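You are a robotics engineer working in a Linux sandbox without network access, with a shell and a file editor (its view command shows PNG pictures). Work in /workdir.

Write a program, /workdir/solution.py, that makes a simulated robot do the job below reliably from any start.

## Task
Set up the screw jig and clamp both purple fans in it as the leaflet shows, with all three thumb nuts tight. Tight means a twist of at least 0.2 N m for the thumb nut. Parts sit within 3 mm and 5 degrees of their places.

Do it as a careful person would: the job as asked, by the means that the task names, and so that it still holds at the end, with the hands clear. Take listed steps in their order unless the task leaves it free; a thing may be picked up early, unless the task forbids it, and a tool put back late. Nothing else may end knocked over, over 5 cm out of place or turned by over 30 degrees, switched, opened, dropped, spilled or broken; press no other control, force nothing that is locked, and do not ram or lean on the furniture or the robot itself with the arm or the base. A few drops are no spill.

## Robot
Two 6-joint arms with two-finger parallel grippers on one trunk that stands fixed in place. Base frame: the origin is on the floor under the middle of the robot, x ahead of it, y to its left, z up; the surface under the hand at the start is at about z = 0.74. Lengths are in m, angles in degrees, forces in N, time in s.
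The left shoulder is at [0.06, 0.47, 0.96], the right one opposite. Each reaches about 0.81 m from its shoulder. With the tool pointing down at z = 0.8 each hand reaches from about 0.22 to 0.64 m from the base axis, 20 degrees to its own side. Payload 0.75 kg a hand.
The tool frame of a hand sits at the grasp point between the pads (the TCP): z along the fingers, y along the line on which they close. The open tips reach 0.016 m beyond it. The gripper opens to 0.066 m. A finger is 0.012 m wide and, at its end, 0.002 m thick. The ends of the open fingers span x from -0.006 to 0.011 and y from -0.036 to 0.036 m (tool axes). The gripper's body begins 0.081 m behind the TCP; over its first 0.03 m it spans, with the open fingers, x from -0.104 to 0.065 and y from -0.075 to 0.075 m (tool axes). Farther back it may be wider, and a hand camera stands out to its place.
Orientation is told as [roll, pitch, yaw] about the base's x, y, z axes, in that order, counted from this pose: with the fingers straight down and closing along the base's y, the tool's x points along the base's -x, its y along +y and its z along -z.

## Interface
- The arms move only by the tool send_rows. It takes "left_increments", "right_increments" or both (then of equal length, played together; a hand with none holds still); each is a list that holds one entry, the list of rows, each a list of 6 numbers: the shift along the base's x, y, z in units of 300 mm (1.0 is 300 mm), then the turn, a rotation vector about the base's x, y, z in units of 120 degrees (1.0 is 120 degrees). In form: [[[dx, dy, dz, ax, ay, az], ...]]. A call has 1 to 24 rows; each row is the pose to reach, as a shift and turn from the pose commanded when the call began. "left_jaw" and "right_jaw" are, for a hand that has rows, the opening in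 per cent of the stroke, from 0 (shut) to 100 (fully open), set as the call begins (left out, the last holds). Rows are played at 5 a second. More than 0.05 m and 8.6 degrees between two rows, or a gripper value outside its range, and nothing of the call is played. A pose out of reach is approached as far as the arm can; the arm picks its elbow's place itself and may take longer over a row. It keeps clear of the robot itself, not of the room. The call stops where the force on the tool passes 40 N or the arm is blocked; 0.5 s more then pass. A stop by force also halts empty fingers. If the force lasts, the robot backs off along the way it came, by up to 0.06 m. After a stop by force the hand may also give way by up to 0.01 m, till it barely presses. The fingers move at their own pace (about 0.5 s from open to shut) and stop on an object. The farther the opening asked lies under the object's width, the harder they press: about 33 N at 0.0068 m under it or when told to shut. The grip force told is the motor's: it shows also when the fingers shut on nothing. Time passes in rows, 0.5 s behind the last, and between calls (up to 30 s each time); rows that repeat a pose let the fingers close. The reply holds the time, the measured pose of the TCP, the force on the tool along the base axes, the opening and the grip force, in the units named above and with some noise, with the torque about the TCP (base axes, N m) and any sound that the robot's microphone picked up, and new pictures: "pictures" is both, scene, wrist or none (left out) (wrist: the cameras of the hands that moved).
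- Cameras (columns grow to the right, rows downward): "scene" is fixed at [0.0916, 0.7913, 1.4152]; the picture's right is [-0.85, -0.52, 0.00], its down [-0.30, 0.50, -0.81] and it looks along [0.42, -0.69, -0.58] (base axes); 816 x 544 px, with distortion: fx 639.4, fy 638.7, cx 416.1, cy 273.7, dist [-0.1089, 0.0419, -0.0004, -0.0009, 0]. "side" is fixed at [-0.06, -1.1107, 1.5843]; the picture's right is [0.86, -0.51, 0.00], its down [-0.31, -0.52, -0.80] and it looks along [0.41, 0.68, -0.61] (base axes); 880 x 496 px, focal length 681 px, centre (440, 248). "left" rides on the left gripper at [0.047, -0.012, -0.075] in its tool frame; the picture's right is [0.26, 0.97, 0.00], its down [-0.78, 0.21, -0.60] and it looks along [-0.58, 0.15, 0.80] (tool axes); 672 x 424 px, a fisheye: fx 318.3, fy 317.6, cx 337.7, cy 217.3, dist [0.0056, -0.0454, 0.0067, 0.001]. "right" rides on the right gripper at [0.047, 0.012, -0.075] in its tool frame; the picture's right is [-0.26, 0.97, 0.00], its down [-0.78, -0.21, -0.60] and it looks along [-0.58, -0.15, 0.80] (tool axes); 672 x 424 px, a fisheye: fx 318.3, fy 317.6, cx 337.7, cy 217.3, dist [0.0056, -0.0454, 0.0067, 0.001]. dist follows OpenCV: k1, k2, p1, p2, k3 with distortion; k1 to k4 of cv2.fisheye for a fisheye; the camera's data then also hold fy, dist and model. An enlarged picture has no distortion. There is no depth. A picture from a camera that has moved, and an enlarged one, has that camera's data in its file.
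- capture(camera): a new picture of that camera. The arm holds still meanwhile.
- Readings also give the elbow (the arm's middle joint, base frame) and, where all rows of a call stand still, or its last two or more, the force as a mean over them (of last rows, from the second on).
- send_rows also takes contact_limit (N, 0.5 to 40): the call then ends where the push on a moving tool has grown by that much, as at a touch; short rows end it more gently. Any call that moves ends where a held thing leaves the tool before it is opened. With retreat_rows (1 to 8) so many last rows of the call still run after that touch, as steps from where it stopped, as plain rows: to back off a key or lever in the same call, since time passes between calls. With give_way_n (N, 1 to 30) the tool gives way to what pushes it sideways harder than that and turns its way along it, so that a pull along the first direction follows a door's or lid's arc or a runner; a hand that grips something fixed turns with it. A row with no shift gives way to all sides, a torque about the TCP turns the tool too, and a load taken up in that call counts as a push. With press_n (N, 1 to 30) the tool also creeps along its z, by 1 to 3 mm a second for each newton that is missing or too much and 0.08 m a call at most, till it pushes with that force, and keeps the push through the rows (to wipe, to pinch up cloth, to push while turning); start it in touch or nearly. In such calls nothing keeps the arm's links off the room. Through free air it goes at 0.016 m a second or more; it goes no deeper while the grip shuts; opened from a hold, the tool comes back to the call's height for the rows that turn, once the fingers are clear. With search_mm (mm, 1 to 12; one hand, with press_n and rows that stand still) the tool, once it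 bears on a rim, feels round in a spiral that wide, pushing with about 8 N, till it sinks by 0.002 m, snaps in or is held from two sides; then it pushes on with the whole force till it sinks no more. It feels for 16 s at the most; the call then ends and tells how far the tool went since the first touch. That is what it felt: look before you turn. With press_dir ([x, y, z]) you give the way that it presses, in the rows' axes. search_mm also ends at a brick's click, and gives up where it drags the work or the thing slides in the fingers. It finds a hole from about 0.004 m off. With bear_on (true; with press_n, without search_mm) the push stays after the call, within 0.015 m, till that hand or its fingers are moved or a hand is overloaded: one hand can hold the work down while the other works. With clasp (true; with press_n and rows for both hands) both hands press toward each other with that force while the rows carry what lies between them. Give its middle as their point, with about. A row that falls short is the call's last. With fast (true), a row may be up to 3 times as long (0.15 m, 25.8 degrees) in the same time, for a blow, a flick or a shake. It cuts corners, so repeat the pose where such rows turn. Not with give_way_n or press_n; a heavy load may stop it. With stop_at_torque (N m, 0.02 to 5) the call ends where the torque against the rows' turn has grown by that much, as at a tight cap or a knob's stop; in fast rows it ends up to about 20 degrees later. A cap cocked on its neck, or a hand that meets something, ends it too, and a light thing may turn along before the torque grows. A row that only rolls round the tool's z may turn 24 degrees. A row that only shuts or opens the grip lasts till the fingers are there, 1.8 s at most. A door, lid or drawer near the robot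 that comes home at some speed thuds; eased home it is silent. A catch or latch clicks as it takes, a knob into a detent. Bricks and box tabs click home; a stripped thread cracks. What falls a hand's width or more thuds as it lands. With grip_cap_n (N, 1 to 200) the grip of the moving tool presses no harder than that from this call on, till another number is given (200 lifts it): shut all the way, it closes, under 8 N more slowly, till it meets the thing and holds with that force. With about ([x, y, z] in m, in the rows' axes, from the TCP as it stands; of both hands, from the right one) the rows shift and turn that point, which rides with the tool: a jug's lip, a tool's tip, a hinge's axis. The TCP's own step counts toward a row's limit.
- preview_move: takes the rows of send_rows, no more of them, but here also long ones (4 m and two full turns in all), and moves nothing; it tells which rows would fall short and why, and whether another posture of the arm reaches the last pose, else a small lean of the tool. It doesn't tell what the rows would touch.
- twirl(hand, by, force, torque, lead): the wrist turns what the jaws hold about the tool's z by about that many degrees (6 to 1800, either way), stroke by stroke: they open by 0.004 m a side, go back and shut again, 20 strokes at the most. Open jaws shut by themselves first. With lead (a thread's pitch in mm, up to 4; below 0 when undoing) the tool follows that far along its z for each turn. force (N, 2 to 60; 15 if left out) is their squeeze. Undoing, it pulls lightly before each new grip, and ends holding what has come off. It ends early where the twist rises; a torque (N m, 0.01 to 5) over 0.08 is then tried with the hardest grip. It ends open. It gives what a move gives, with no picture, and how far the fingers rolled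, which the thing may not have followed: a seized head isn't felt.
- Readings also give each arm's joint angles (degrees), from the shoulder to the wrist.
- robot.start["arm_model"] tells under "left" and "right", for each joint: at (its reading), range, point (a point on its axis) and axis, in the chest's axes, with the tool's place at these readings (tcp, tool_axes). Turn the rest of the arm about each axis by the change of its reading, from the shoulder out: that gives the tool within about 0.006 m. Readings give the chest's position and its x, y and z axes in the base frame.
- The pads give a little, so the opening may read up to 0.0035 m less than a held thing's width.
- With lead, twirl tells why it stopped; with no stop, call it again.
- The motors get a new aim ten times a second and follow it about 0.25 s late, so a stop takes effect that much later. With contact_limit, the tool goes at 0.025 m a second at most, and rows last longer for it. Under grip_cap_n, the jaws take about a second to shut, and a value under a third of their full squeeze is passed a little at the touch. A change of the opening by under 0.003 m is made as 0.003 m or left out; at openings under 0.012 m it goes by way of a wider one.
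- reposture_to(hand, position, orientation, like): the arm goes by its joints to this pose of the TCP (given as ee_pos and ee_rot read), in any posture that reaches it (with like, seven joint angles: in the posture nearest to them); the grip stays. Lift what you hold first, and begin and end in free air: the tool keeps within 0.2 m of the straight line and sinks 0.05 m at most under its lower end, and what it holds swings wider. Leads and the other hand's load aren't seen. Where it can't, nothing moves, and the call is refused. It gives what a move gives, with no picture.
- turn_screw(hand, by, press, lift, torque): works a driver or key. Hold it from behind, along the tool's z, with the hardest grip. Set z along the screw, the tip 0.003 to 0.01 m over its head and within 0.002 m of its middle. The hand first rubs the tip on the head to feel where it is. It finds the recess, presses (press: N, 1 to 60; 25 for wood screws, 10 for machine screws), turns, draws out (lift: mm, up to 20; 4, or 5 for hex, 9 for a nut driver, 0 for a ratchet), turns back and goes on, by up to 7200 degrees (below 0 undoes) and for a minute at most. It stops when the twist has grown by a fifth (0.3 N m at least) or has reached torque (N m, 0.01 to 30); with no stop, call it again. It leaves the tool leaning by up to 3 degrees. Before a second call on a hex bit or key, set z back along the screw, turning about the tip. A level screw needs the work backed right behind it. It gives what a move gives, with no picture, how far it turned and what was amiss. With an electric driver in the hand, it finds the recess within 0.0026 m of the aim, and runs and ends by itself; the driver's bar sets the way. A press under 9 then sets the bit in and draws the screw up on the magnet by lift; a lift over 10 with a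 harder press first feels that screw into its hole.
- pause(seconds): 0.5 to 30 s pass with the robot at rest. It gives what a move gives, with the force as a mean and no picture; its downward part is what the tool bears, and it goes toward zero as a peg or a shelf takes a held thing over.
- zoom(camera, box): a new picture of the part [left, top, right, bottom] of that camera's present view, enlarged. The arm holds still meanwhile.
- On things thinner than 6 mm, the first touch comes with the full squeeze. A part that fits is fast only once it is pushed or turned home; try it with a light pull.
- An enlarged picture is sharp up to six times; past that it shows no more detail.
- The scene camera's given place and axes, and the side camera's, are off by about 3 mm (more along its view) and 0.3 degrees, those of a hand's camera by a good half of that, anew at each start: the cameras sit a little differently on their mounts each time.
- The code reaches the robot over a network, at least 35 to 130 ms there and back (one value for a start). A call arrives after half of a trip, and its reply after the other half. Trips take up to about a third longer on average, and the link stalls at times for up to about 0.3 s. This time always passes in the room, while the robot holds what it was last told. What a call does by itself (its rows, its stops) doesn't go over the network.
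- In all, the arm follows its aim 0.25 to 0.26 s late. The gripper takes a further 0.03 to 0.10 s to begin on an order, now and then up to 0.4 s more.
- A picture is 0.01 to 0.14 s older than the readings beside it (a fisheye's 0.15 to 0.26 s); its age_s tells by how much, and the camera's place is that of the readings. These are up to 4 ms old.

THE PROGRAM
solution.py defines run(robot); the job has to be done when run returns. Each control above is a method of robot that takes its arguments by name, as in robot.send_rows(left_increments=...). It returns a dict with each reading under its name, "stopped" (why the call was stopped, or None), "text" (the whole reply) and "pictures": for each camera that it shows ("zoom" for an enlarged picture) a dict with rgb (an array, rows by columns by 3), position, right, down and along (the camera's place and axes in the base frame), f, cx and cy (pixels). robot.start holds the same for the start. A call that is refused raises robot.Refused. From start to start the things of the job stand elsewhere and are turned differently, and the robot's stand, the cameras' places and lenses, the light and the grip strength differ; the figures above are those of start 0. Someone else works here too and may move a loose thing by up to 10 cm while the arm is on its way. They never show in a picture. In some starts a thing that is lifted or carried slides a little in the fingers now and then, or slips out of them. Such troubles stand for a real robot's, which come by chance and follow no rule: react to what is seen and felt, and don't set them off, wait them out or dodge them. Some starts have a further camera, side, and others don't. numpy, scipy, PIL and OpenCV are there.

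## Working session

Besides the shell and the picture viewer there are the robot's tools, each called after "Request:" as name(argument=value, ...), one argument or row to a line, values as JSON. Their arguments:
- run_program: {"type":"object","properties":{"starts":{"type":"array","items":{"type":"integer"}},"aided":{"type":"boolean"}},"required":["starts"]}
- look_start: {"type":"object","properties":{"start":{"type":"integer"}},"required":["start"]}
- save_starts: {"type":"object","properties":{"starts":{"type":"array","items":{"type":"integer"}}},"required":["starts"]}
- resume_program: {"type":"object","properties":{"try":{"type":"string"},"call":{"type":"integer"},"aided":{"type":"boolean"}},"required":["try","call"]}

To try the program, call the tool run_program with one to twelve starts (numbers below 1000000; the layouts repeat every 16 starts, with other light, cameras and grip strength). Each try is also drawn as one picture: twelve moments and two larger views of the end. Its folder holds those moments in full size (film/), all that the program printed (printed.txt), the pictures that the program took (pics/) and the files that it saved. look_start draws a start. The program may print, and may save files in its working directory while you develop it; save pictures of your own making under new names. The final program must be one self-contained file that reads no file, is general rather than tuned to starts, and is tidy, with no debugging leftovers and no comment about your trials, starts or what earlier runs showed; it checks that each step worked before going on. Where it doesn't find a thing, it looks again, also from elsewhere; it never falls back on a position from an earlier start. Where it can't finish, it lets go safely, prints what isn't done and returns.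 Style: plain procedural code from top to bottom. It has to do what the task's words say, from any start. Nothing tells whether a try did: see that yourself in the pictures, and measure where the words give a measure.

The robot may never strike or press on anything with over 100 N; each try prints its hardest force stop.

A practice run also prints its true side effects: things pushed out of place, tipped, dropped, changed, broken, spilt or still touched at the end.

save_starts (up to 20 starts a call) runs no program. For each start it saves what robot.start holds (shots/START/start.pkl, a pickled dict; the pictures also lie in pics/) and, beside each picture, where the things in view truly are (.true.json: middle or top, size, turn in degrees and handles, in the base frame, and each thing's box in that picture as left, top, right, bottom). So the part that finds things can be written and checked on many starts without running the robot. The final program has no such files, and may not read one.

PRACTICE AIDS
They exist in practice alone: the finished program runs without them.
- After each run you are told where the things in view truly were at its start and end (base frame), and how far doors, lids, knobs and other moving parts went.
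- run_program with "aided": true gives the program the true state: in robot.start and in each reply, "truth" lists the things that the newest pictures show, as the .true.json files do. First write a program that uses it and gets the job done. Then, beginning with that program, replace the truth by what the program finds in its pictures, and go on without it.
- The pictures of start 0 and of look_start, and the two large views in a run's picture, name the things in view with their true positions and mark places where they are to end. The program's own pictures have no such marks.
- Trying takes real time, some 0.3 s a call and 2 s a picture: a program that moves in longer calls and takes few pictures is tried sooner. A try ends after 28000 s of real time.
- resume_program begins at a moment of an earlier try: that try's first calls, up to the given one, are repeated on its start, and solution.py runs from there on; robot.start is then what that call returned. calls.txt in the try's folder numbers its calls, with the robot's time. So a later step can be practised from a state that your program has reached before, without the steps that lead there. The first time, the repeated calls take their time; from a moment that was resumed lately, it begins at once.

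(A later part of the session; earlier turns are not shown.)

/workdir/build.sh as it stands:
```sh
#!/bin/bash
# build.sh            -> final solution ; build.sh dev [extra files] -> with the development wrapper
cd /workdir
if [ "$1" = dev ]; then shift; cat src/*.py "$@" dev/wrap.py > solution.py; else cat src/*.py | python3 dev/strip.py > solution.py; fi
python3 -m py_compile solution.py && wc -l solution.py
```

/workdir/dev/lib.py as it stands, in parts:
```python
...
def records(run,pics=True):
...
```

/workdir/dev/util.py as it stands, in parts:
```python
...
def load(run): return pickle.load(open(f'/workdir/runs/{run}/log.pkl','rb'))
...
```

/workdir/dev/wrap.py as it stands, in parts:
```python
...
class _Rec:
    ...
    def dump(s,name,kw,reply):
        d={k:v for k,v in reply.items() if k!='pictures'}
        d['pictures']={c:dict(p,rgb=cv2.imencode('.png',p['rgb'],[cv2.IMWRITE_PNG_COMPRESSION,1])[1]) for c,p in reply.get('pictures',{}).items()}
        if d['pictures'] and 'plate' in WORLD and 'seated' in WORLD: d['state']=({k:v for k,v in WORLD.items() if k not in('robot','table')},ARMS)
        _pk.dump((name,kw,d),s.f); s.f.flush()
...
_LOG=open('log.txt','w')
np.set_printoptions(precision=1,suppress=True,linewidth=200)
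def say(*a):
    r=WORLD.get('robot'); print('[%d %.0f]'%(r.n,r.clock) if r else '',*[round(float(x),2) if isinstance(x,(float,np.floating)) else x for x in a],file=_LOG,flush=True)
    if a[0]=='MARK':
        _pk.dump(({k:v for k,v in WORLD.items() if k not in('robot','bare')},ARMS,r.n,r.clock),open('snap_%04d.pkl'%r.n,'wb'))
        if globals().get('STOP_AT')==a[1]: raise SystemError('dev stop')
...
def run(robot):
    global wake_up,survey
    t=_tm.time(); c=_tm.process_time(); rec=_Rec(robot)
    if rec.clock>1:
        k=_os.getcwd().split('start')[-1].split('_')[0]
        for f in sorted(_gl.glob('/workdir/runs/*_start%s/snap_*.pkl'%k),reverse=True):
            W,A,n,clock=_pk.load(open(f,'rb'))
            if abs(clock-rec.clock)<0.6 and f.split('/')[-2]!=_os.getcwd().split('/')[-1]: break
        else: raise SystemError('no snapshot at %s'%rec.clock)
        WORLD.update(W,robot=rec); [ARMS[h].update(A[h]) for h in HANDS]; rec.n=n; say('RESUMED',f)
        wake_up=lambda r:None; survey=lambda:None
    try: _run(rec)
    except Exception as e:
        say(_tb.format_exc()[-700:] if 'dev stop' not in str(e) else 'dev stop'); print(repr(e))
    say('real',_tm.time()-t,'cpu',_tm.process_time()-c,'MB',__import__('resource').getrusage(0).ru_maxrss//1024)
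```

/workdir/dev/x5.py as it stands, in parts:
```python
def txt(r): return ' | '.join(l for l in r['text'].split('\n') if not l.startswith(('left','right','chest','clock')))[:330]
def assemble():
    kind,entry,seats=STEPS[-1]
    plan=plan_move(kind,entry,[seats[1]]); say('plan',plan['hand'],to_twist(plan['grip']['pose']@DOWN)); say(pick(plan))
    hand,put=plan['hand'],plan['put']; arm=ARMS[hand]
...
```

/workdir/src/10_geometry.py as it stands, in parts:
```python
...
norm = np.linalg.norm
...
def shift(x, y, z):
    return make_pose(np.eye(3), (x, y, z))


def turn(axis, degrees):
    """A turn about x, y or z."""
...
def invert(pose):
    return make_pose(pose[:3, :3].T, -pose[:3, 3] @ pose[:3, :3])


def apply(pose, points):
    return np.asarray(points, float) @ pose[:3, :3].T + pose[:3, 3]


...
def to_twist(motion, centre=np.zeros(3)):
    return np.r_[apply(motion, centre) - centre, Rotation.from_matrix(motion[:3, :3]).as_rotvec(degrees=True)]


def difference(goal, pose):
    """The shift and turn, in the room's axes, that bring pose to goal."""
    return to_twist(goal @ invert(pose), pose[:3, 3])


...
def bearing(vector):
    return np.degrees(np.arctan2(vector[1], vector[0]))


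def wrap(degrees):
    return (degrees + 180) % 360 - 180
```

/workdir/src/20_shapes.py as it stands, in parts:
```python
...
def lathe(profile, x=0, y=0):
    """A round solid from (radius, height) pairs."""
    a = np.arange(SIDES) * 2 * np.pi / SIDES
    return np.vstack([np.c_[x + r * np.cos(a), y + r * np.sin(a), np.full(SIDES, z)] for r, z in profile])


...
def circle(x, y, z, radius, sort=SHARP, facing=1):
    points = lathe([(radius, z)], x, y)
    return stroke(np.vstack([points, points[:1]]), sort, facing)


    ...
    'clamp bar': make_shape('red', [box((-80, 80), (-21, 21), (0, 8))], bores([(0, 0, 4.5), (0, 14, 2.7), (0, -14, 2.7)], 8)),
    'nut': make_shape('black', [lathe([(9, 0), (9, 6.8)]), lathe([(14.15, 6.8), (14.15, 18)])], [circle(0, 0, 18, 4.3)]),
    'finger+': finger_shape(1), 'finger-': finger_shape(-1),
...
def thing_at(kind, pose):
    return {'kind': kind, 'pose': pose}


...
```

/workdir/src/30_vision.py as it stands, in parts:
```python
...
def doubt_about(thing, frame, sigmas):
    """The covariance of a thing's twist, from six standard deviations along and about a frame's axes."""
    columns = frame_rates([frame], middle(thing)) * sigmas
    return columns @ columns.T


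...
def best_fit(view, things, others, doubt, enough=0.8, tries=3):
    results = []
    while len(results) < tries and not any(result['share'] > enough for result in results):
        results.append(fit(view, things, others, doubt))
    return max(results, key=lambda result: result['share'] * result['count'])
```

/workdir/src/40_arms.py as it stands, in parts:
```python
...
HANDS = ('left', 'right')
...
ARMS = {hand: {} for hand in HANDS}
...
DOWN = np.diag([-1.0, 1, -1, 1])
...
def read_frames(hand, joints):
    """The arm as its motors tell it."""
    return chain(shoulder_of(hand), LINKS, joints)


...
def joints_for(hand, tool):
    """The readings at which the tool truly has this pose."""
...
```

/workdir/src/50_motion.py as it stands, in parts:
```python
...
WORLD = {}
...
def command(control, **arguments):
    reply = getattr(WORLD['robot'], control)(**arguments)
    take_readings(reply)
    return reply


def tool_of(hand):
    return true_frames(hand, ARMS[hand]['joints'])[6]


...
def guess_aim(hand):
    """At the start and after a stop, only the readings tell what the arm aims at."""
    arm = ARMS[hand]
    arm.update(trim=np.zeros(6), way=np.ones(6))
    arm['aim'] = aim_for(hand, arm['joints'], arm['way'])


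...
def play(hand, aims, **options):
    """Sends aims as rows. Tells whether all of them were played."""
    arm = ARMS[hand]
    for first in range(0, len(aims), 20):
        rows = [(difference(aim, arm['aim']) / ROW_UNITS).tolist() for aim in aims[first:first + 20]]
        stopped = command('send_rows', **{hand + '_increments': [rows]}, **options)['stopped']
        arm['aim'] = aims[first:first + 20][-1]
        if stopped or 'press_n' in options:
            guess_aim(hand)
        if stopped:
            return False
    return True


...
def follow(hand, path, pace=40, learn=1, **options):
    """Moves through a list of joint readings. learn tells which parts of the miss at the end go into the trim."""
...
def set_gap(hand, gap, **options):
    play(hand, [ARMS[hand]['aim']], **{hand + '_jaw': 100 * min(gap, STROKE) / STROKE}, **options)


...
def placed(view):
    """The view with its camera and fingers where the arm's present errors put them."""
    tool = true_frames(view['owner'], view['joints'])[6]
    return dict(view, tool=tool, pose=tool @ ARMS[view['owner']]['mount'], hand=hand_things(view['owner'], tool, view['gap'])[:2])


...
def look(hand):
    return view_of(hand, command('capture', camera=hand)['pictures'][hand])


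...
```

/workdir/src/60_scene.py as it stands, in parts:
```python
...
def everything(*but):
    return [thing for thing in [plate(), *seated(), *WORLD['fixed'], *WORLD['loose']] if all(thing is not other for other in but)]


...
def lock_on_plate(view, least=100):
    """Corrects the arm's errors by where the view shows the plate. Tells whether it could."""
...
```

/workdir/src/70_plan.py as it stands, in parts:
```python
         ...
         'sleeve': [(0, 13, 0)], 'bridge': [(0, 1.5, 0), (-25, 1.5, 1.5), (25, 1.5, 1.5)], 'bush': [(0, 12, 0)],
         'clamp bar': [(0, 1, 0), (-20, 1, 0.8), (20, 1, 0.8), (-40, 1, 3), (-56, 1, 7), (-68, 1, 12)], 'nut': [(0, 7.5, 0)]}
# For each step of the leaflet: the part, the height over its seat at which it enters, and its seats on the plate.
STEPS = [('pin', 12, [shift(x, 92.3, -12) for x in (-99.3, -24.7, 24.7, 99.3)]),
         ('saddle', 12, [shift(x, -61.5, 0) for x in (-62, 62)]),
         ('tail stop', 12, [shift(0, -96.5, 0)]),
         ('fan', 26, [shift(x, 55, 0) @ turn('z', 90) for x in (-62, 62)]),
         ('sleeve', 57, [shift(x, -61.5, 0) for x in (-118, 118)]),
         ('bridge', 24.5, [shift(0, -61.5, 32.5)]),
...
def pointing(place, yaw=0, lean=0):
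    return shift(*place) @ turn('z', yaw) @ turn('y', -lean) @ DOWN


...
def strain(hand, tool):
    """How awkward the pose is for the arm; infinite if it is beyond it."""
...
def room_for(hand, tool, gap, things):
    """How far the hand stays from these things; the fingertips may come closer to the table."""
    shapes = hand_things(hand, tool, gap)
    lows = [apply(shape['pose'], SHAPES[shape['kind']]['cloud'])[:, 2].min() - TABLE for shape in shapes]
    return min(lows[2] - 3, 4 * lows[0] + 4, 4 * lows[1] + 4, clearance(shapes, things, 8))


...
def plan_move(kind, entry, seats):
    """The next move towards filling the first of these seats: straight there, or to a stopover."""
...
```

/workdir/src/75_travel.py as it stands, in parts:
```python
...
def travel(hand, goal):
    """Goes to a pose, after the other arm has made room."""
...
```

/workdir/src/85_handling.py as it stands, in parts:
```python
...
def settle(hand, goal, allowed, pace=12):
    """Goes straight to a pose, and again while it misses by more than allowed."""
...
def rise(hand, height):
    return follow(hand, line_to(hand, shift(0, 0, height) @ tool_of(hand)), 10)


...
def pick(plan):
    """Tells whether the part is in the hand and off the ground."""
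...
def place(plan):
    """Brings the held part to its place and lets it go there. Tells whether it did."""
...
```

```bash
cd /workdir && cat > dev/x6.py <<'E'
def nut_grip(lean):
    grip = pointing((0, 0, 0), 0, lean) @ shift(-3.4, 0, -8)
    return shift(0, 0, 5.5 - apply(grip, [(-1.5, 0, 15.5), (8.35, 0, 15.5)])[:, 2].min()) @ grip

def longest_stroke(nut):
    best, best_score = None, 0
    for hand, lean in itertools.product(HANDS, (0, 30, 40, 45, 50, 55)):
        tools = [nut @ turn('z', yaw) @ nut_grip(lean) for yaw in range(0, -360, -6)]
        good = [strain(hand, tool) < 4 and room_for(hand, tool, 40, everything()) > 4 for tool in tools]
        for first in range(60):
            count = next((n for n in range(40) if not good[(first + n) % 60]), 40)
            score = count - lean / 4 - 0.2*sum(strain(hand, tools[(first + n) % 60]) for n in range(count)) / max(count, 1)
            if score > best_score:
                best, best_score = (hand, lean, [invert(nut) @ tools[(first + n) % 60] for n in range(count)]), score
    return best

def nut_seen(hand, put, h):
    v=look(hand); part=thing_at('nut',shift(0,0,h)@put); lock_on_plate(v); v=placed(v)
    res=best_fit(v,[part],everything(),doubt_about(part,put,(0.7,0.7,2,0.5,0.5,0))); d=difference(res['motion']@part['pose'],put)
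    say('N seen',res['share'],res['count'],d, [t for t in WORLD['robot'].last.get('truth',[]) if 'nut' in str(t)][:0])
    return d[2] if res['share']>0.5 else h

def assemble():
    kind,entry,seats=STEPS[-1]
    for seat in (seats[1],seats[2]):
        plan=plan_move(kind,8,[shift(0,0,6.5)@seat]); say('plan',plan['hand'],'seat' in plan,to_twist(plan['grip']['pose']@DOWN)); say(pick(plan) and place(plan))
        put=WORLD['plate']@seat; h=nut_seen(plan['hand'],put,6.5); say('MARK','placed')
        say(str(WORLD['robot'].last.get('truth'))[:3000])
        hand,lean,arc=longest_stroke(put); say('N arc',hand,lean,len(arc)); arm=ARMS[hand]
        set_gap(hand,40); travel(hand,shift(0,0,h+25)@put@arc[0]); h=nut_seen(hand,put,h); stops=0
        for k in range(12 if lean==0 else 30):
            nut=shift(0,0,h)@put
            settle(hand,nut@arc[0],2,8); set_gap(hand,0); t0=tool_of(hand); gap=arm['gap']; q0=WORLD['robot'].last[hand+'_wrist_torque']
            ok=follow(hand,[joints_for(hand,shift(0,0,-1)@nut@a) for a in arc[2::2]+arc[-1:]],40,0,stop_at_torque=0.35)
            L=WORLD['robot'].last; n=len(arc)-1 if ok else int(np.argmin([norm(difference(nut@a,tool_of(hand))[3:]) for a in arc]))
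            say('N stroke',k,ok,n,gap,arm['gap'],difference(nut@arc[n],tool_of(hand)),arm['force'],np.array(q0)*100,np.array(L[hand+'_wrist_torque'])*100,'' if ok else txt(L))
            follow(hand,[arm['joints']],learn=0); set_gap(hand,40); say('N opened',difference(nut@arc[n],tool_of(hand)))
            follow(hand,[joints_for(hand,nut@a) for a in arc[n::-2]+arc[:1]])
            if k%2==0 or not ok: h=nut_seen(hand,put,h)
            stops+=(not ok and h<1)
            if stops>=3: break
        rise(hand,30); WORLD['seated'].append(thing_at('nut',seat))
E
./build.sh dev dev/x6.py
```

```text
1721 solution.py
```

Request:
resume_program(
  try="014_start0",
  call=493,
  aided=true,
)

```text
start 0: the program ran to its end; ended at 1086 s after 123 calls; force stops 0; side effects: jg nut is still touched; picture: runs/016_start0/film.png
truly, at the start (base frame, m): jig plate middle [0.495, 0.0, 0.781], turned -90.0 degrees; locating pin middle [0.548, 0.468, 0.76], turned 149.0 degrees; guide bush middle [0.34, 0.17, 0.75], turned 151.0 degrees; locating pin middle [0.314, 0.029, 0.76], turned -155.0 degrees; guide bush middle [0.425, 0.279, 0.75], turned 39.0 degrees; locating pin middle [0.593, 0.438, 0.76], turned 56.0 degrees; guide bush middle [0.302, 0.292, 0.75], turned 91.0 degrees; locating pin middle [0.342, 0.08, 0.76], turned -16.0 degrees; guide bush middle [0.422, 0.181, 0.75], turned -6.0 degrees; handle saddle middle [0.311, -0.113, 0.749], turned 21.0 degrees; purple hand fan middle [0.56, 0.241, 0.761], turned -91.0 degrees; spacer sleeve middle [0.39, -0.437, 0.756], turned -13.0 degrees; handle saddle middle [0.347, -0.495, 0.749], turned 120.0 degrees; purple hand fan middle [0.55, 0.36, 0.761], turned -90.0 degrees; spacer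 sleeve middle [0.546, -0.443, 0.756], turned 153.0 degrees; tail stop middle [0.449, -0.306, 0.75], turned -5.0 degrees
truly, at the end (base frame, m): jig plate middle [0.495, -0.001, 0.781], turned -90.0 degrees; guide bush middle [0.433, 0.051, 0.801], turned 124.0 degrees; guide bush middle [0.433, -0.052, 0.801], turned -98.0 degrees; guide bush middle [0.433, 0.072, 0.801], turned 32.0 degrees; locating pin middle [0.587, -0.1, 0.766], turned -57.0 degrees; guide bush middle [0.434, -0.073, 0.801], turned -76.0 degrees; handle saddle middle [0.433, -0.063, 0.767], turned 90.0 degrees; purple hand fan middle [0.501, -0.062, 0.779], turned -90.0 degrees; spacer sleeve middle [0.434, -0.119, 0.774], turned 40.0 degrees; handle saddle middle [0.433, 0.061, 0.767], turned 90.0 degrees; purple hand fan middle [0.503, 0.061, 0.779], turned -89.0 degrees; spacer sleeve middle [0.433, 0.117, 0.774], turned -66.0 degrees; tail stop middle [0.398, -0.001, 0.768], turned 90.0 degrees; guide bridge middle [0.433, -0.001, 0.795], turned 90.0 degrees; head strap middle [0.55, 0.0, 0.804], turned -90.0 degrees; thumb nut middle [0.434, -0.119, 0.808], turned -161.0 degrees
NameError("name 'txt' is not defined")
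```

```bash
cd /workdir && cut -c1-400 runs/016_start0/log.txt | grep -v "lock\|settle\|way" | tail -70; grep -n "time_s\|thumb" runs/016_start0/log.txt | grep -o "{'name': 'thumb[^}]*}" | head
```

```text
[493 805] RESUMED /workdir/runs/014_start0/snap_0493.pkl
[493 805] plan right True [ 3.4  0.  23.   0.   0.   0. ]
[497 812]   locate 0.84 102 0.96 1.0 [-1.2 -0.6 -1.3 -0.   0.  -0. ]
[502 820]   gripped 26.2 [-1.3 -0.5 -0.3 -0.   0.3  0.1]
[504 821]   held 0.71 108 [ 1.9 -0.2  1.   0.4  2.3 -0.1]
[506 824]   held 0.69 105 [-0.3 -0.1  0.2  0.1 -0.8 -0. ]
[507 826]   near [ -0.3   0.2 -10.4   0.2  -0.1   0.1]
[508 828]   slide 0 [-1.1 -0.4 -4.3  0.1  0.   0.1] [-2.9 -0.9  4.7]
[509 829]   slide 0 [-1.2 -0.4 -4.1  0.1  0.1  0.1] [-4.6 -3.6 10.5]
[510 833]   slide 1 [-0.7  0.1  1.7  0.1  0.2  0. ] [-3.3 -3.8 10.8]
[512 834]   held 0.75 113 [ 0.4 -0.1 -0.3  0.2  0.2 -0. ]
[512 834]   home True [-0.3  0.5  1.3  0.6  0.   0. ] 1.29
[515 839] True
[516 839] N seen 0.79 106 [ 0.  -0.2  5.4  0.   0.   0. ] []
[516 839] MARK placed
[516 839] [{'name': 'jig plate', 'centre': [0.495, -0.001, 0.781], 'size': [0.29, 0.25, 0.083], 'yaw': -90.0, 'tilt': 0, 'foot_top_z': [0.74, 0.823]}, {'name': 'guide bush', 'centre': [0.433, 0.051, 0.801], 'size': [0.015, 0.015, 0.02], 'yaw': 124.0, 'tilt': 0, 'foot_top_z': [0.791, 0.81]}, {'name': 'guide bush', 'centre': [0.433, -0.052, 0.801], 'size': [0.015, 0.015, 0.02], 'yaw': -98.0, 'tilt':
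[516 839] N arc right 0 40
[519 846] N seen 0.84 108 [-0.5 -0.4  4.6  0.  -0.1  0. ] []
[525 861] N stroke 0 True 39 26.2 26.2 [ 0.4 -0.4  2.1  0.5  1.3 -0.1] [ 2.7  2.8 -2.7] [-12.  20.   1.] [15. 16. -1.] 
[527 863] N opened [-0.7  0.6  1.9  1.   2.4 -0. ]
[531 874] N seen 0.68 122 [-0.3 -0.5  4.5  0.  -0.1 -0. ] []
[538 890] N stroke 1 True 39 26.5 26.5 [ 0.   1.1 -0.8  0.5  1.1  0.1] [ 0.2 -1.  -0.6] [-14.   5.   5.] [-5. 45.  4.] 
[540 892] N opened [-1.5  0.7 -1.   1.   2.4  0.2]
[547 913] N stroke 2 True 39 26.7 26.7 [ 0.5  0.2  1.4  0.5  1.  -0. ] [4.6 4.8 0.9] [ 3. -6. -1.] [-18.  56.   1.] 
[549 916] N opened [ 0.2  0.4  1.2  0.8  2.  -0. ]
[553 926] N seen 0.7 124 [-0.4 -0.5  2.8  0.1 -0.1 -0. ] []
[560 942] N stroke 3 True 39 26.5 26.5 [ 0.   0.6 -1.6  0.4  1.2 -0.3] [-1.6  0.   0. ] [-1. -4. -3.] [-17.  22.   4.] 
[562 945] N opened [-0.1  1.  -1.7  0.7  2.  -0.3]
[569 967] N stroke 4 True 39 26.2 26.2 [ 0.2  0.4  1.3  0.5  1.1 -0.1] [ 2.9  2.3 -0.5] [ 17. -14.   2.] [-12.  34.   4.] 
[571 969] N opened [-1.   1.3  1.2  0.9  2.2 -0.2]
[575 979] N seen 0.68 123 [-0.1 -0.4  1.3  0.2  0.1 -0. ] []
[579 992] N stroke 5 True 39 26.5 26.5 [-0.2  1.  -0.6  0.4  1.  -0.5] [1.6 1.7 2.1] [ 12. -14.   4.] [-25.  56.   9.] 
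[581 994] N opened [-1.2  1.6 -0.9  0.9  2.  -0.6]
[588 1016] N stroke 6 True 39 26.7 26.7 [ 0.5 -0.2  1.8  0.4  1.1 -0.1] [ 0.3  0.6 -3.3] [ 16. -12.  -2.] [18. 10.  0.] 
[590 1018] N opened [-0.5  0.5  1.8  1.   2.3 -0.1]
[594 1028] N seen 0.68 124 [-0.1 -0.5 -0.4  0.1 -0.1  0. ] []
[598 1041] N stroke 7 True 39 26.5 26.5 [ 0.1  0.2 -0.7  0.3  1.2 -0.1] [3.8 4.  1.3] [ 17. -14.  -5.] [-36.  49.   4.] 
[600 1043] N opened [-0.1  0.5 -0.8  0.6  2.2 -0.1]
[607 1065] N stroke 8 True 39 26.2 26.2 [-0.   0.7  0.4  0.4  1.1 -0.4] [3.7 2.8 0.1] [ 12. -12.   3.] [-19.  10.   7.] 
[609 1068] N opened [-0.5  1.   0.4  0.7  2.   0.1]
[613 1078] N seen 0.7 124 [-0.2 -0.6 -1.9 -0.  -0.1 -0. ] []
[616 1086] STOPPED send_rows stopped in row 16 (right hand): the torque grew by the amount asked; the commanded pose is now the measured one
[616 1086] Traceback (most recent call last):
  File "solution.py", line 1718, in run
    try: _run(rec)
         ~~~~^^^^^
  File "solution.py", line 1640, in run
    assemble()
    ~~~~~~~~^^
  File "solution.py", line 1676, in assemble
    say('N stroke',k,ok,n,gap,arm['gap'],difference(nut@arc[n],tool_of(hand)),arm['force'],np.array(q0)*100,np.array(L[hand+'_wrist_torque'])*100,'' if ok else txt(L))
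                                                                                                                                                                ^^^
NameError: name 'txt' is not defined

[616 1086] real 589.11 cpu 12.4 MB 121
{'name': 'thumb nut', 'centre': [0.433, -0.119, 0.816], 'size': [0.027, 0.027, 0.016], 'yaw': -138.0, 'tilt': 0, 'foot_top_z': [0.808, 0.824]}
```

```bash
cd /workdir && grep -o "{'name': '[^}]*}" runs/016_start0/log.txt | cut -c1-160 | sort -u -t, -k1,1; python3 - <<'E'
exec(open('/workdir/dev/lib.py').read())
R=records('016_start0',False)
for n,kw,d in R[-3:]:
    print(n,{k:v for k,v in kw.items() if 'incr' not in k}); print(d['text'][:900])
E
```

```text
{'name': 'guide bridge', 'centre': [0.433, -0.001, 0.795], 'size': [0.266, 0.03, 0.01], 'yaw': 90.0, 'tilt': 0, 'foot_top_z': [0.79, 0.8]}
{'name': 'guide bush', 'centre': [0.433, 0.051, 0.801], 'size': [0.015, 0.015, 0.02], 'yaw': 124.0, 'tilt': 0, 'foot_top_z': [0.791, 0.81]}
{'name': 'handle saddle', 'centre': [0.433, -0.062, 0.767], 'size': [0.06, 0.022, 0.018], 'yaw': 90.0, 'tilt': 0, 'foot_top_z': [0.758, 0.776]}
{'name': 'head strap', 'centre': [0.55, 0.0, 0.804], 'size': [0.16, 0.042, 0.008], 'yaw': -90.0, 'tilt': 0, 'foot_top_z': [0.8, 0.808]}
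{'name': 'jig plate', 'centre': [0.495, -0.001, 0.781], 'size': [0.29, 0.25, 0.083], 'yaw': -90.0, 'tilt': 0, 'foot_top_z': [0.74, 0.823]}
{'name': 'locating pin', 'centre': [0.587, -0.1, 0.766], 'size': [0.012, 0.012, 0.04], 'yaw': -57.0, 'tilt': 0, 'foot_top_z': [0.746, 0.786]}
{'name': 'purple hand fan', 'centre': [0.501, -0.062, 0.779], 'size': [0.092, 0.189, 0.042], 'yaw': -90.0, 'tilt': 0, 'foot_top_z': [0.758, 0.8], 'handles': [[0
{'name': 'spacer sleeve', 'centre': [0.434, -0.119, 0.774], 'size': [0.018, 0.018, 0.032], 'yaw': 40.0, 'tilt': 0, 'foot_top_z': [0.758, 0.79]}
{'name': 'tail stop', 'centre': [0.398, -0.001, 0.768], 'size': [0.18, 0.016, 0.02], 'yaw': 90.0, 'tilt': 0, 'foot_top_z': [0.758, 0.778]}
{'name': 'thumb nut', 'centre': [0.433, -0.119, 0.816], 'size': [0.027, 0.027, 0.016], 'yaw': -138.0, 'tilt': 0, 'foot_top_z': [0.808, 0.824]}
send_rows {}
clock: 1080.3
left_ee_pos: [0.2996, 0.4742, 1.0235]
left_ee_rot: [-4.3, 14.8, 0.0]
left_ft_force: [-0.8, 1.2, 0.0]
left_wrist_torque: [0.03, -0.03, 0.04]
left_grip_width: 0.0245
left_gripper_force: 0.1
left_joint angles: [-3.8, -12.0, 0.0, 111.6, 3.3, 95.6, -3.4]
left_elbow: [0.056, 0.47, 1.2659]
right_ee_pos: [0.4322, -0.1217, 0.8219]
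right_ee_rot: [1.0, -2.4, 160.5]
right_ft_force: [6.5, 4.3, -0.6]
right_wrist_torque: [-0.11, 0.14, -0.02]
right_grip_width: 0.0403
right_gripper_force: 0.1
right_joint angles: [42.4, 41.5, 0.0, 72.8, 1.7, 67.7, -118.8]
right_elbow: [0.24, -0.3061, 1.145]
right joints allow a turn about the tool's z of: [290.0, -50.0]
chest position: [-0.0, -0.0001, 0.96]
chest axes: [[1.0, 0.0, 0.0], [0.0, 1.0, 0.0], [0.0, 0.0, 1.0]]
send_rows {'right_jaw': 0.0}
clock: 1081.4
left_ee_pos: [0.2996, 0.4742, 1.0235]
left_ee_rot: [-4.3, 14.8, 0.0]
left_ft_force: [0.0, -0.6, 0.6]
left_mean force: [-0.03, -0.11, 0.15]
left_wrist_torque: [0.01, 0.03, -0.02]
left_grip_width: 0.0245
left_gripper_force: 0.2
left_joint angles: [-3.8, -12.0, 0.0, 111.6, 3.3, 95.6, -3.4]
left_elbow: [0.056, 0.47, 1.2659]
right_ee_pos: [0.4322, -0.1228, 0.8219]
right_ee_rot: [1.4, -2.2, 160.7]
right_ft_force: [-0.6, -1.6, 0.7]
right_mean force: [1.78, 0.78, -0.33]
right_wrist_torque: [0.42, -0.14, -0.03]
right_grip_width: 0.0265
right_gripper_force: 33.0
right_joint angles: [42.5, 41.5, 0.0, 72.9, 1.4, 67.9, -118.8]
right_elbow: [0.2391, -0.3059, 1.1449]
right joints allow a turn about the tool's z of: [290.0, -50.0]
chest position: [-0.0, -0.0002, 0.96]
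chest axes: [[1.0, 0.0, 0.0], [0.0, 1.0, 0.0001], [0.0, -0.0001, 1.0]]
send_rows {'stop_at_torque': 0.35}
clock: 1085.7
left_ee_pos: [0.2996, 0.4742, 1.0235]
left_ee_rot: [-4.3, 14.8, 0.0]
left_ft_force: [0.3, -0.2, -0.5]
left_wrist_torque: [0.0, 0.04, 0.0]
left_grip_width: 0.0245
left_gripper_force: 0.1
left_joint angles: [-3.8, -12.0, 0.0, 111.6, 3.3, 95.6, -3.4]
left_elbow: [0.056, 0.47, 1.2659]
right_ee_pos: [0.4361, -0.1206, 0.8217]
right_ee_rot: [2.9, 0.4, 69.8]
right_ft_force: [-0.6, -0.9, 1.1]
right_wrist_torque: [-0.02, -0.15, -0.21]
right_grip_width: 0.0265
right_gripper_force: 32.8
right_joint angles: [42.0, 42.0, 0.0, 72.0, 2.5, 67.7, -28.9]
right_elbow: [0.242, -0.3059, 1.1429]
right joints allow a turn about the tool's z of: [200.0, -140.0]
chest position: [-0.0, -0.0001, 0.96]
chest axes: [[1.0, 0.0, 0.0], [0.0, 1.0, 0.0], [0.0, 0.0, 1.0]]
stopped in row 16 (right hand): the torque grew by the amount asked; the commanded pose is now the measured one
```

```bash
cd /workdir && tail -5 runs/016_start0/calls.txt | cut -c1-150; python3 - <<'E'
import re
s=open('dev/wrap.py').read()
s=s.replace("""        else: raise SystemError('no snapshot at %s'%rec.clock)
""","""        else:
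            table=W['table']; W=None
            for f in sorted(_gl.glob('/workdir/runs/*_start%s/rec.pkl'%k),reverse=True)[1:]:
                fh=open(f,'rb')
                try:
                    while W is None:
                        d=_pk.load(fh)[2]
                        if 'state' in d and abs(d['clock']-rec.clock)<0.3: (W,A),n=d['state'],d.get('n',0); W['table']=table
                except EOFError: pass
                if W: break
""").replace("d['state']=(","d['n']=s.n; d['state']=(")
s+="""def txt(r): return ' | '.join(l for l in r['text'].split('\\n') if not l.startswith(('left','right','chest','clock')))[:330]
def truth(name): return [(t['centre'],t['yaw'],t['tilt']) for t in WORLD['robot'].last.get('truth',[]) if name in t['name']]
"""
open('dev/wrap.py','w').write(s)
s=open('src/20_shapes.py').read()
s=s.replace("lathe([(9, 0), (9, 6.8)]), lathe([(14.15, 6.8), (14.15, 18)])], [circle(0, 0, 18, 4.3)]","lathe([(9, 0), (9, 4.8)]), lathe([(14.15, 4.8), (14.15, 16)])], [circle(0, 0, 16, 4.3)]")
open('src/20_shapes.py','w').write(s)
s=open('src/50_motion.py').read()
s=s.replace("""        stopped = command('send_rows', **{hand + '_increments': [rows]}, **options)['stopped']
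        arm['aim'] = aims[first:first + 20][-1]
        if stopped or 'press_n' in options:
            guess_aim(hand)
        if stopped:
            return False
""","""        if command('send_rows', **{hand + '_increments': [rows]}, **options)['stopped']:
            arm.update(aim=read_frames(hand, arm['joints'])[6], trim=np.zeros(6))
            return False
        arm['aim'] = aims[first:first + 20][-1]
""")
open('src/50_motion.py','w').write(s)
s=open('dev/x6.py').read()
s=s[:s.index('def assemble')]
s=s.replace("5.5 - apply","4 - apply")
open('dev/x6.py','w').write(s)
open('dev/x7.py','w').write('''
def assemble():
    seat=STEPS[-1][2][1]; put=WORLD['plate']@seat
    hand,lean,arc=longest_stroke(put); arm=ARMS[hand]; rb=WORLD['robot']
    look(hand); say('T',truth('nut'),truth('plate'))
    settle(hand,put@arc[0],2,8); set_gap(hand,0)
    yaw=lambda: bearing(tool_of(hand)[:3,1])
    follow(hand,[joints_for(hand,put@a) for a in arc[1:12]],40,0); look(hand); say('T',yaw(),rb.last[hand+'_wrist_torque'],truth('nut'))
    for a in arc[12:30]:
        follow(hand,[joints_for(hand,put@a)],40,0); q=rb.last[hand+'_wrist_torque']; t=txt(rb.last); look(hand)
        say('T',bearing((put@a)[:3,1]),yaw(),q,arm['gap'],truth('nut'),truth('plate'),t)
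    set_gap(hand,40); look(hand); say('T',truth('nut')); rise(hand,40)
''')
E
./build.sh dev dev/x6.py dev/x7.py
```

```text
612 1078.1 s send_rows
613 1078.2 s capture
614 1080.3 s send_rows
615 1081.4 s send_rows
616 1085.7 s send_rows
1722 solution.py
```

Request:
resume_program(
  try="016_start0",
  call=613,
  aided=true,
)

```text
start 0: the program crashed; ended at 1078 s after 0 calls; force stops 0; side effects: none; picture: runs/017_start0/film.png
truly, at the start (base frame, m): jig plate middle [0.495, 0.0, 0.781], turned -90.0 degrees; locating pin middle [0.548, 0.468, 0.76], turned 149.0 degrees; guide bush middle [0.34, 0.17, 0.75], turned 151.0 degrees; locating pin middle [0.314, 0.029, 0.76], turned -155.0 degrees; guide bush middle [0.425, 0.279, 0.75], turned 39.0 degrees; locating pin middle [0.593, 0.438, 0.76], turned 56.0 degrees; guide bush middle [0.302, 0.292, 0.75], turned 91.0 degrees; locating pin middle [0.342, 0.08, 0.76], turned -16.0 degrees; guide bush middle [0.422, 0.181, 0.75], turned -6.0 degrees; handle saddle middle [0.311, -0.113, 0.749], turned 21.0 degrees; purple hand fan middle [0.56, 0.241, 0.761], turned -91.0 degrees; spacer sleeve middle [0.39, -0.437, 0.756], turned -13.0 degrees; handle saddle middle [0.347, -0.495, 0.749], turned 120.0 degrees; purple hand fan middle [0.55, 0.36, 0.761], turned -90.0 degrees; spacer sleeve middle [0.546, -0.443, 0.756], turned 153.0 degrees; tail stop middle [0.449, -0.306, 0.75], turned -5.0 degrees
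truly, at the end (base frame, m): jig plate middle [0.495, -0.001, 0.781], turned -90.0 degrees; guide bush middle [0.433, 0.051, 0.801], turned 124.0 degrees; guide bush middle [0.433, -0.052, 0.801], turned -98.0 degrees; guide bush middle [0.433, 0.072, 0.801], turned 32.0 degrees; locating pin middle [0.587, -0.1, 0.766], turned -57.0 degrees; guide bush middle [0.434, -0.073, 0.801], turned -76.0 degrees; handle saddle middle [0.433, -0.063, 0.767], turned 90.0 degrees; purple hand fan middle [0.501, -0.062, 0.779], turned -90.0 degrees; spacer sleeve middle [0.434, -0.119, 0.774], turned 40.0 degrees; handle saddle middle [0.433, 0.061, 0.767], turned 90.0 degrees; purple hand fan middle [0.503, 0.061, 0.779], turned -89.0 degrees; spacer sleeve middle [0.433, 0.117, 0.774], turned -66.0 degrees; tail stop middle [0.398, -0.001, 0.768], turned 90.0 degrees; guide bridge middle [0.433, -0.001, 0.795], turned 90.0 degrees; head strap middle [0.55, 0.0, 0.804], turned -90.0 degrees; thumb nut middle [0.434, -0.119, 0.809], turned -71.0 degrees
Traceback (most recent call last):
  File "solution.py", line 1706, in run
    table=W['table']; W=None
          ~^^^^^^^^^
KeyError: 'table'
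```

```bash
cd /workdir && python3 - <<'E'
s=open('dev/wrap.py').read()
s=s.replace("""            W,A,n,clock=_pk.load(open(f,'rb'))
""","""            W,A,n,clock=_pk.load(open(f,'rb')); table=W['table'] if table is None else table
""").replace("table=W['table']; W=None","W=None").replace("split('_')[0]\n","split('_')[0]; table=None\n")
s=s.replace("except EOFError: pass","except Exception: pass")
open('dev/wrap.py','w').write(s)
E
./build.sh dev dev/x6.py dev/x7.py
```

```text
1722 solution.py
```

Request:
resume_program(
  try="016_start0",
  call=613,
  aided=true,
)

```text
start 0: the program crashed; ended at 1078 s after 0 calls; force stops 0; side effects: none; picture: runs/018_start0/film.png
truly, at the start (base frame, m): jig plate middle [0.495, 0.0, 0.781], turned -90.0 degrees; locating pin middle [0.548, 0.468, 0.76], turned 149.0 degrees; guide bush middle [0.34, 0.17, 0.75], turned 151.0 degrees; locating pin middle [0.314, 0.029, 0.76], turned -155.0 degrees; guide bush middle [0.425, 0.279, 0.75], turned 39.0 degrees; locating pin middle [0.593, 0.438, 0.76], turned 56.0 degrees; guide bush middle [0.302, 0.292, 0.75], turned 91.0 degrees; locating pin middle [0.342, 0.08, 0.76], turned -16.0 degrees; guide bush middle [0.422, 0.181, 0.75], turned -6.0 degrees; handle saddle middle [0.311, -0.113, 0.749], turned 21.0 degrees; purple hand fan middle [0.56, 0.241, 0.761], turned -91.0 degrees; spacer sleeve middle [0.39, -0.437, 0.756], turned -13.0 degrees; handle saddle middle [0.347, -0.495, 0.749], turned 120.0 degrees; purple hand fan middle [0.55, 0.36, 0.761], turned -90.0 degrees; spacer sleeve middle [0.546, -0.443, 0.756], turned 153.0 degrees; tail stop middle [0.449, -0.306, 0.75], turned -5.0 degrees
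truly, at the end (base frame, m): jig plate middle [0.495, -0.001, 0.781], turned -90.0 degrees; guide bush middle [0.433, 0.051, 0.801], turned 124.0 degrees; guide bush middle [0.433, -0.052, 0.801], turned -98.0 degrees; guide bush middle [0.433, 0.072, 0.801], turned 32.0 degrees; locating pin middle [0.587, -0.1, 0.766], turned -57.0 degrees; guide bush middle [0.434, -0.073, 0.801], turned -76.0 degrees; handle saddle middle [0.433, -0.063, 0.767], turned 90.0 degrees; purple hand fan middle [0.501, -0.062, 0.779], turned -90.0 degrees; spacer sleeve middle [0.434, -0.119, 0.774], turned 40.0 degrees; handle saddle middle [0.433, 0.061, 0.767], turned 90.0 degrees; purple hand fan middle [0.503, 0.061, 0.779], turned -89.0 degrees; spacer sleeve middle [0.433, 0.117, 0.774], turned -66.0 degrees; tail stop middle [0.398, -0.001, 0.768], turned 90.0 degrees; guide bridge middle [0.433, -0.001, 0.795], turned 90.0 degrees; head strap middle [0.55, 0.0, 0.804], turned -90.0 degrees; thumb nut middle [0.434, -0.119, 0.809], turned -71.0 degrees
Traceback (most recent call last):
  File "solution.py", line 1715, in run
    WORLD.update(W,robot=rec); [ARMS[h].update(A[h]) for h in HANDS]; rec.n=n; say('RESUMED',f)
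    ~~~~~~~~~~~~^^^^^^^^^^^^^
TypeError: 'NoneType' object is not iterable
```

```bash
cd /workdir && cut -c1-220 runs/018_start0/log.txt
```

```text
(no output)
```

```bash
cd /workdir && python3 - <<'E'
exec(open('/workdir/dev/lib.py').read())
R=records('016_start0',False)
print([(d['clock'],'state' in d) for n,kw,d in R[-5:]]); print(records('018_start0',False)[0][2]['clock'])
E
tail -2 runs/018_start0/calls.txt; ls runs/018_start0
```

```text
612 1078.1 s send_rows
613 1078.2 s capture
calls.txt
film
film.png
log.txt
pics
printed.txt
rec.pkl
solution.pyTraceback (most recent call last):
  File "<stdin>", line 3, in <module>
KeyError: 'clock'
```

```bash
cd /workdir && python3 - <<'E'
s=open('dev/wrap.py').read()
s=s.replace("""d=_pk.load(fh)[2]
""","""d=_pk.load(fh)[2]; clock=d.get('clock',clock)
""").replace("abs(d['clock']-rec.clock)<0.3","abs(clock-rec.clock)<0.45")
open('dev/wrap.py','w').write(s)
exec(open('/workdir/dev/lib.py').read())
R=records('016_start0',False)
print([(d.get('clock'),'state' in d) for n,kw,d in R[-5:]]); print(records('018_start0',False)[0][2]['clock'])
E
./build.sh dev dev/x6.py dev/x7.py
```

```text
[(1078.1, False), (None, True), (1080.3, False), (1081.4, False), (1085.7, False)]
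1078.2
1722 solution.py
```

Request:
resume_program(
  try="016_start0",
  call=613,
  aided=true,
)

```text
start 0: the program ran to its end; ended at 1085 s after 5 calls; force stops 0; side effects: jg nut is still touched; picture: runs/019_start0/film.png
truly, at the start (base frame, m): jig plate middle [0.495, 0.0, 0.781], turned -90.0 degrees; locating pin middle [0.548, 0.468, 0.76], turned 149.0 degrees; guide bush middle [0.34, 0.17, 0.75], turned 151.0 degrees; locating pin middle [0.314, 0.029, 0.76], turned -155.0 degrees; guide bush middle [0.425, 0.279, 0.75], turned 39.0 degrees; locating pin middle [0.593, 0.438, 0.76], turned 56.0 degrees; guide bush middle [0.302, 0.292, 0.75], turned 91.0 degrees; locating pin middle [0.342, 0.08, 0.76], turned -16.0 degrees; guide bush middle [0.422, 0.181, 0.75], turned -6.0 degrees; handle saddle middle [0.311, -0.113, 0.749], turned 21.0 degrees; purple hand fan middle [0.56, 0.241, 0.761], turned -91.0 degrees; spacer sleeve middle [0.39, -0.437, 0.756], turned -13.0 degrees; handle saddle middle [0.347, -0.495, 0.749], turned 120.0 degrees; purple hand fan middle [0.55, 0.36, 0.761], turned -90.0 degrees; spacer sleeve middle [0.546, -0.443, 0.756], turned 153.0 degrees; tail stop middle [0.449, -0.306, 0.75], turned -5.0 degrees
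truly, at the end (base frame, m): jig plate middle [0.495, -0.001, 0.781], turned -90.0 degrees; guide bush middle [0.433, 0.051, 0.801], turned 124.0 degrees; guide bush middle [0.433, -0.052, 0.801], turned -98.0 degrees; guide bush middle [0.433, 0.072, 0.801], turned 32.0 degrees; locating pin middle [0.587, -0.1, 0.766], turned -57.0 degrees; guide bush middle [0.434, -0.073, 0.801], turned -76.0 degrees; handle saddle middle [0.433, -0.063, 0.767], turned 90.0 degrees; purple hand fan middle [0.501, -0.062, 0.779], turned -90.0 degrees; spacer sleeve middle [0.434, -0.119, 0.774], turned 40.0 degrees; handle saddle middle [0.433, 0.061, 0.767], turned 90.0 degrees; purple hand fan middle [0.503, 0.061, 0.779], turned -89.0 degrees; spacer sleeve middle [0.433, 0.117, 0.774], turned -66.0 degrees; tail stop middle [0.398, -0.001, 0.768], turned 90.0 degrees; guide bridge middle [0.433, -0.001, 0.795], turned 90.0 degrees; head strap middle [0.55, 0.0, 0.804], turned -90.0 degrees; thumb nut middle [0.434, -0.119, 0.809], turned -73.0 degrees
KeyError('right_wrist_torque')
```

```bash
cd /workdir && cut -c1-220 runs/019_start0/log.txt
```

```text
[0 1078] RESUMED /workdir/runs/016_start0/rec.pkl
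[1 1078] T [([0.434, -0.119, 0.809], -71.0, 0)] [([0.495, -0.001, 0.781], -90.0, 0)]
[2 1083]   settle [-0.8 -1.6  0.6 -0.3 -0.3 -0.4]
[5 1085] Traceback (most recent call last):
  File "solution.py", line 1717, in run
    try: _run(rec)
         ~~~~^^^^^
  File "solution.py", line 1638, in run
    assemble()
    ~~~~~~~~^^
  File "solution.py", line 1668, in assemble
    follow(hand,[joints_for(hand,put@a) for a in arc[1:12]],40,0); look(hand); say('T',yaw(),rb.last[hand+'_wrist_torque'],truth('nut'))
                                                                                             ~~~~~~~^^^^^^^^^^^^^^^^^^^^^^
KeyError: 'right_wrist_torque'

[5 1085] real 14.44 cpu 1.18 MB 98
```

```bash
cd /workdir && sed -i 's/room_for(hand, tool, 40, everything()) > 4/room_for(hand, tool, 40, everything()) > 2.5/' dev/x6.py && python3 - <<'E'
s=open('dev/x7.py').read()
s=s.replace("look(hand); say('T',yaw(),rb.last[hand+'_wrist_torque'],truth('nut'))","look(hand); say('T',yaw(),truth('nut'))").replace("rb=WORLD['robot']","rb=WORLD['robot']; say(hand,lean,len(arc))")
open('dev/x7.py','w').write(s)
exec(open('/workdir/dev/lib.py').read()); exec(open('dev/x6.py').read())
W,A,n,c=pickle.load(open('runs/016_start0/snap_0516.pkl','rb')); WORLD.update(W); [ARMS[h].update(A[h]) for h in HANDS]
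for seat in STEPS[-1][2]:
    t=time.time(); h,l,arc=longest_stroke(WORLD['plate']@seat); print(h,l,len(arc),time.time()-t)
E
./build.sh dev dev/x6.py dev/x7.py
```

```text
left 0 40 1.538029670715332
right 0 40 1.5409657955169678
left 40 15 0.8242766857147217
1722 solution.py
```

Request:
resume_program(
  try="016_start0",
  call=613,
  aided=true,
)

```text
start 0: the program ran to its end; ended at 1114 s after 44 calls; force stops 0; side effects: none; picture: runs/020_start0/film.png
truly, at the start (base frame, m): jig plate middle [0.495, 0.0, 0.781], turned -90.0 degrees; locating pin middle [0.548, 0.468, 0.76], turned 149.0 degrees; guide bush middle [0.34, 0.17, 0.75], turned 151.0 degrees; locating pin middle [0.314, 0.029, 0.76], turned -155.0 degrees; guide bush middle [0.425, 0.279, 0.75], turned 39.0 degrees; locating pin middle [0.593, 0.438, 0.76], turned 56.0 degrees; guide bush middle [0.302, 0.292, 0.75], turned 91.0 degrees; locating pin middle [0.342, 0.08, 0.76], turned -16.0 degrees; guide bush middle [0.422, 0.181, 0.75], turned -6.0 degrees; handle saddle middle [0.311, -0.113, 0.749], turned 21.0 degrees; purple hand fan middle [0.56, 0.241, 0.761], turned -91.0 degrees; spacer sleeve middle [0.39, -0.437, 0.756], turned -13.0 degrees; handle saddle middle [0.347, -0.495, 0.749], turned 120.0 degrees; purple hand fan middle [0.55, 0.36, 0.761], turned -90.0 degrees; spacer sleeve middle [0.546, -0.443, 0.756], turned 153.0 degrees; tail stop middle [0.449, -0.306, 0.75], turned -5.0 degrees
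truly, at the end (base frame, m): jig plate middle [0.495, -0.001, 0.781], turned -90.0 degrees; guide bush middle [0.433, 0.051, 0.801], turned 124.0 degrees; guide bush middle [0.433, -0.052, 0.801], turned -98.0 degrees; guide bush middle [0.433, 0.072, 0.801], turned 32.0 degrees; locating pin middle [0.587, -0.1, 0.766], turned -57.0 degrees; guide bush middle [0.434, -0.073, 0.801], turned -76.0 degrees; handle saddle middle [0.433, -0.063, 0.767], turned 90.0 degrees; purple hand fan middle [0.501, -0.062, 0.779], turned -90.0 degrees; spacer sleeve middle [0.434, -0.119, 0.774], turned 40.0 degrees; handle saddle middle [0.433, 0.061, 0.767], turned 90.0 degrees; purple hand fan middle [0.503, 0.061, 0.779], turned -89.0 degrees; spacer sleeve middle [0.433, 0.117, 0.774], turned -66.0 degrees; tail stop middle [0.398, -0.001, 0.768], turned 90.0 degrees; guide bridge middle [0.433, -0.001, 0.795], turned 90.0 degrees; head strap middle [0.55, 0.0, 0.804], turned -90.0 degrees; thumb nut middle [0.433, -0.119, 0.808], turned -169.0 degrees
```

```bash
cd /workdir && sed -i 's/np.set_printoptions(precision=1/np.set_printoptions(precision=1/' dev/wrap.py; cut -c1-220 runs/020_start0/log.txt
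```

```text
[1 1078] RESUMED /workdir/runs/019_start0/rec.pkl
[1 1078] right 0 40
[2 1078] T [([0.434, -0.119, 0.809], -71.0, 0)] [([0.495, -0.001, 0.781], -90.0, 0)]
[3 1081]   settle [-0.5 -0.3 -1.   0.5 -0.3  0. ]
[6 1085] T -169.64 [([0.434, -0.119, 0.808], -137.0, 0)]
[8 1086] T -176.12 -175.44 [-0.16, 0.29, 0.14] 26.5 [([0.434, -0.119, 0.808], -142.0, 0)] [([0.495, -0.001, 0.781], -90.0, 0)] 
[10 1088] T 177.88 179.18 [0.05, 0.11, 0.21] 26.5 [([0.434, -0.119, 0.808], -148.0, 0)] [([0.495, -0.001, 0.781], -90.0, 0)] 
[12 1089] T 171.88 173.22 [-0.05, 0.29, 0.25] 26.5 [([0.434, -0.119, 0.808], -154.0, 0)] [([0.495, -0.001, 0.781], -90.0, 0)] 
[14 1090] T 165.88 167.45 [-0.33, 0.17, 0.3] 26.5 [([0.434, -0.119, 0.808], -159.0, 0)] [([0.495, -0.001, 0.781], -90.0, 0)] 
[16 1092] T 159.88 161.59 [-0.19, 0.15, 0.36] 26.7 [([0.434, -0.119, 0.808], -162.0, 0)] [([0.495, -0.001, 0.781], -90.0, 0)] 
[18 1093] T 153.88 155.97 [-0.19, 0.01, 0.4] 26.7 [([0.434, -0.119, 0.808], -162.0, 0)] [([0.495, -0.001, 0.781], -90.0, 0)] 
[20 1095] T 147.88 149.45 [0.02, -0.23, 0.27] 26.5 [([0.434, -0.119, 0.808], -162.0, 0)] [([0.495, -0.001, 0.781], -90.0, 0)] 
[22 1096] T 141.88 143.1 [0.07, 0.06, 0.25] 26.0 [([0.434, -0.119, 0.808], -163.0, 0)] [([0.495, -0.001, 0.781], -90.0, 0)] 
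[24 1098] T 135.88 138.15 [-0.18, 0.05, 0.5] 26.0 [([0.434, -0.119, 0.808], -163.0, 0)] [([0.495, -0.001, 0.781], -90.0, 0)] 
[26 1099] T 129.88 132.37 [-0.02, 0.21, 0.57] 26.2 [([0.434, -0.119, 0.808], -167.0, 0)] [([0.495, -0.001, 0.781], -90.0, 0)] 
[28 1100] T 123.88 126.01 [-0.13, -0.25, 0.54] 26.5 [([0.434, -0.119, 0.808], -167.0, 0)] [([0.495, -0.001, 0.781], -90.0, 0)] 
[30 1102] T 117.88 119.3 [-0.25, -0.03, 0.31] 26.5 [([0.433, -0.119, 0.808], -168.0, 0)] [([0.495, -0.001, 0.781], -90.0, 0)] 
[32 1103] T 111.88 113.44 [0.24, -0.35, 0.41] 26.0 [([0.433, -0.119, 0.808], -168.0, 0)] [([0.495, -0.001, 0.781], -90.0, 0)] 
[34 1105] T 105.88 108.22 [0.04, -0.03, 0.5] 25.7 [([0.433, -0.119, 0.808], -169.0, 0)] [([0.495, -0.001, 0.781], -90.0, 0)] 
[36 1106] T 99.88 100.44 [-0.08, -0.15, 0.13] 25.0 [([0.433, -0.119, 0.808], -169.0, 0)] [([0.495, -0.001, 0.781], -90.0, 0)] 
[38 1108] T 93.88 94.42 [0.04, 0.0, 0.11] 23.8 [([0.433, -0.119, 0.808], -169.0, 0)] [([0.495, -0.001, 0.781], -90.0, 0)] 
[40 1109] T 87.88 88.82 [-0.04, -0.05, 0.32] 23.0 [([0.433, -0.119, 0.808], -169.0, 0)] [([0.495, -0.001, 0.781], -90.0, 0)] 
[42 1110] T 81.88 81.23 [-0.14, -0.13, -0.1] 20.8 [([0.433, -0.119, 0.808], -169.0, 0)] [([0.495, -0.001, 0.781], -90.0, 0)] 
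[44 1111] T [([0.433, -0.119, 0.808], -169.0, 0)]
[45 1114] real 153.05 cpu 2.77 MB 98
```

```bash
cd /workdir && sed -i 's/def longest_stroke(nut):/def longest_stroke(nut, leans=(0, 30, 40, 45, 50, 55)):/; s/itertools.product(HANDS, (0, 30, 40, 45, 50, 55))/itertools.product(HANDS, leans)/' dev/x6.py && cat > dev/x7.py <<'E'
def one(hand,nut,arc,k,parts=1,**opt):
    arm=ARMS[hand]; rb=WORLD['robot']; tq=lambda:np.r_[rb.last[hand+'_wrist_torque'][2],np.array(rb.last[hand+'_wrist_torque'])@tool_of(hand)[:3,:3]]*100
    settle(hand,nut@arc[0],2,8); set_gap(hand,0); gap=arm['gap']; q=[tq()]
    for piece in np.array_split(np.arange(1,len(arc)),parts):
        ok=follow(hand,[joints_for(hand,nut@arc[i]) for i in piece],40,0,**opt); q.append(tq())
    n=int(np.argmin([norm(difference(nut@a,tool_of(hand))[3:]) for a in arc])); g2=arm['gap']; d=difference(nut@arc[n],tool_of(hand)); f=arm['force']
    set_gap(hand,40); follow(hand,[joints_for(hand,nut@a) for a in arc[n::-2]+arc[:1]]); look(hand)
    say('N',k,ok,n,gap,g2,d,f,*[x.astype(int) for x in q],truth('nut')[-1:])
    return ok
def assemble():
    kind,entry,seats=STEPS[-1]
    seat=seats[1]; put=WORLD['plate']@seat
    hand,lean,arc=longest_stroke(put,(40,)); arm=ARMS[hand]; say(hand,lean,len(arc)); m=max(0,(len(arc)-14)//2); arc=arc[m:m+14]
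    rise(hand,40); travel(hand,shift(0,0,25)@put@arc[0]); nut_seen(hand,put,0.3)
    for k in range(3): one(hand,put,arc,k,stop_at_torque=0.3)
    for k in range(2): one(hand,put,arc,k,4)
    rise(hand,40); WORLD['seated'].append(thing_at('nut',seat)); seat=seats[2]
    plan=plan_move(kind,7,[shift(0,0,7.5)@seat]); say('plan',plan['hand'],'seat' in plan,to_twist(plan['grip']['pose']@DOWN)); say(pick(plan) and place(plan))
    if 'seat' not in plan:
        WORLD['loose'].append(dict(plan['spot'], moves=1))
        plan=plan_move(kind,7,[shift(0,0,7.5)@seat]); say('plan',plan['hand'],'seat' in plan,to_twist(plan['grip']['pose']@DOWN)); say(pick(plan) and place(plan))
    put=WORLD['plate']@seat; say('MARK','placed'); hand,lean,arc=longest_stroke(put); say('N arc',hand,lean,len(arc))
    set_gap(hand,40); travel(hand,shift(0,0,32)@put@arc[0]); h=nut_seen(hand,put,7.5); stops=0
    for k in range(36):
        ok=one(hand,shift(0,0,h)@put,arc,k,stop_at_torque=0.3)
        if k%3==0 or not ok: h=nut_seen(hand,put,h)
        stops+=(not ok and h<0.7)
        if stops>=2: break
    for k in range(2): one(hand,put,arc,k,4)
    rise(hand,40)
E
sed -i 's/(0, 7.5, 0)\]}/(0, 5.5, 0)]}/' src/70_plan.py; ./build.sh dev dev/x6.py dev/x7.py; python3 -m pyflakes solution.py 2>&1 | head
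```

```text
1740 solution.py
python3.13: No module named pyflakes
```

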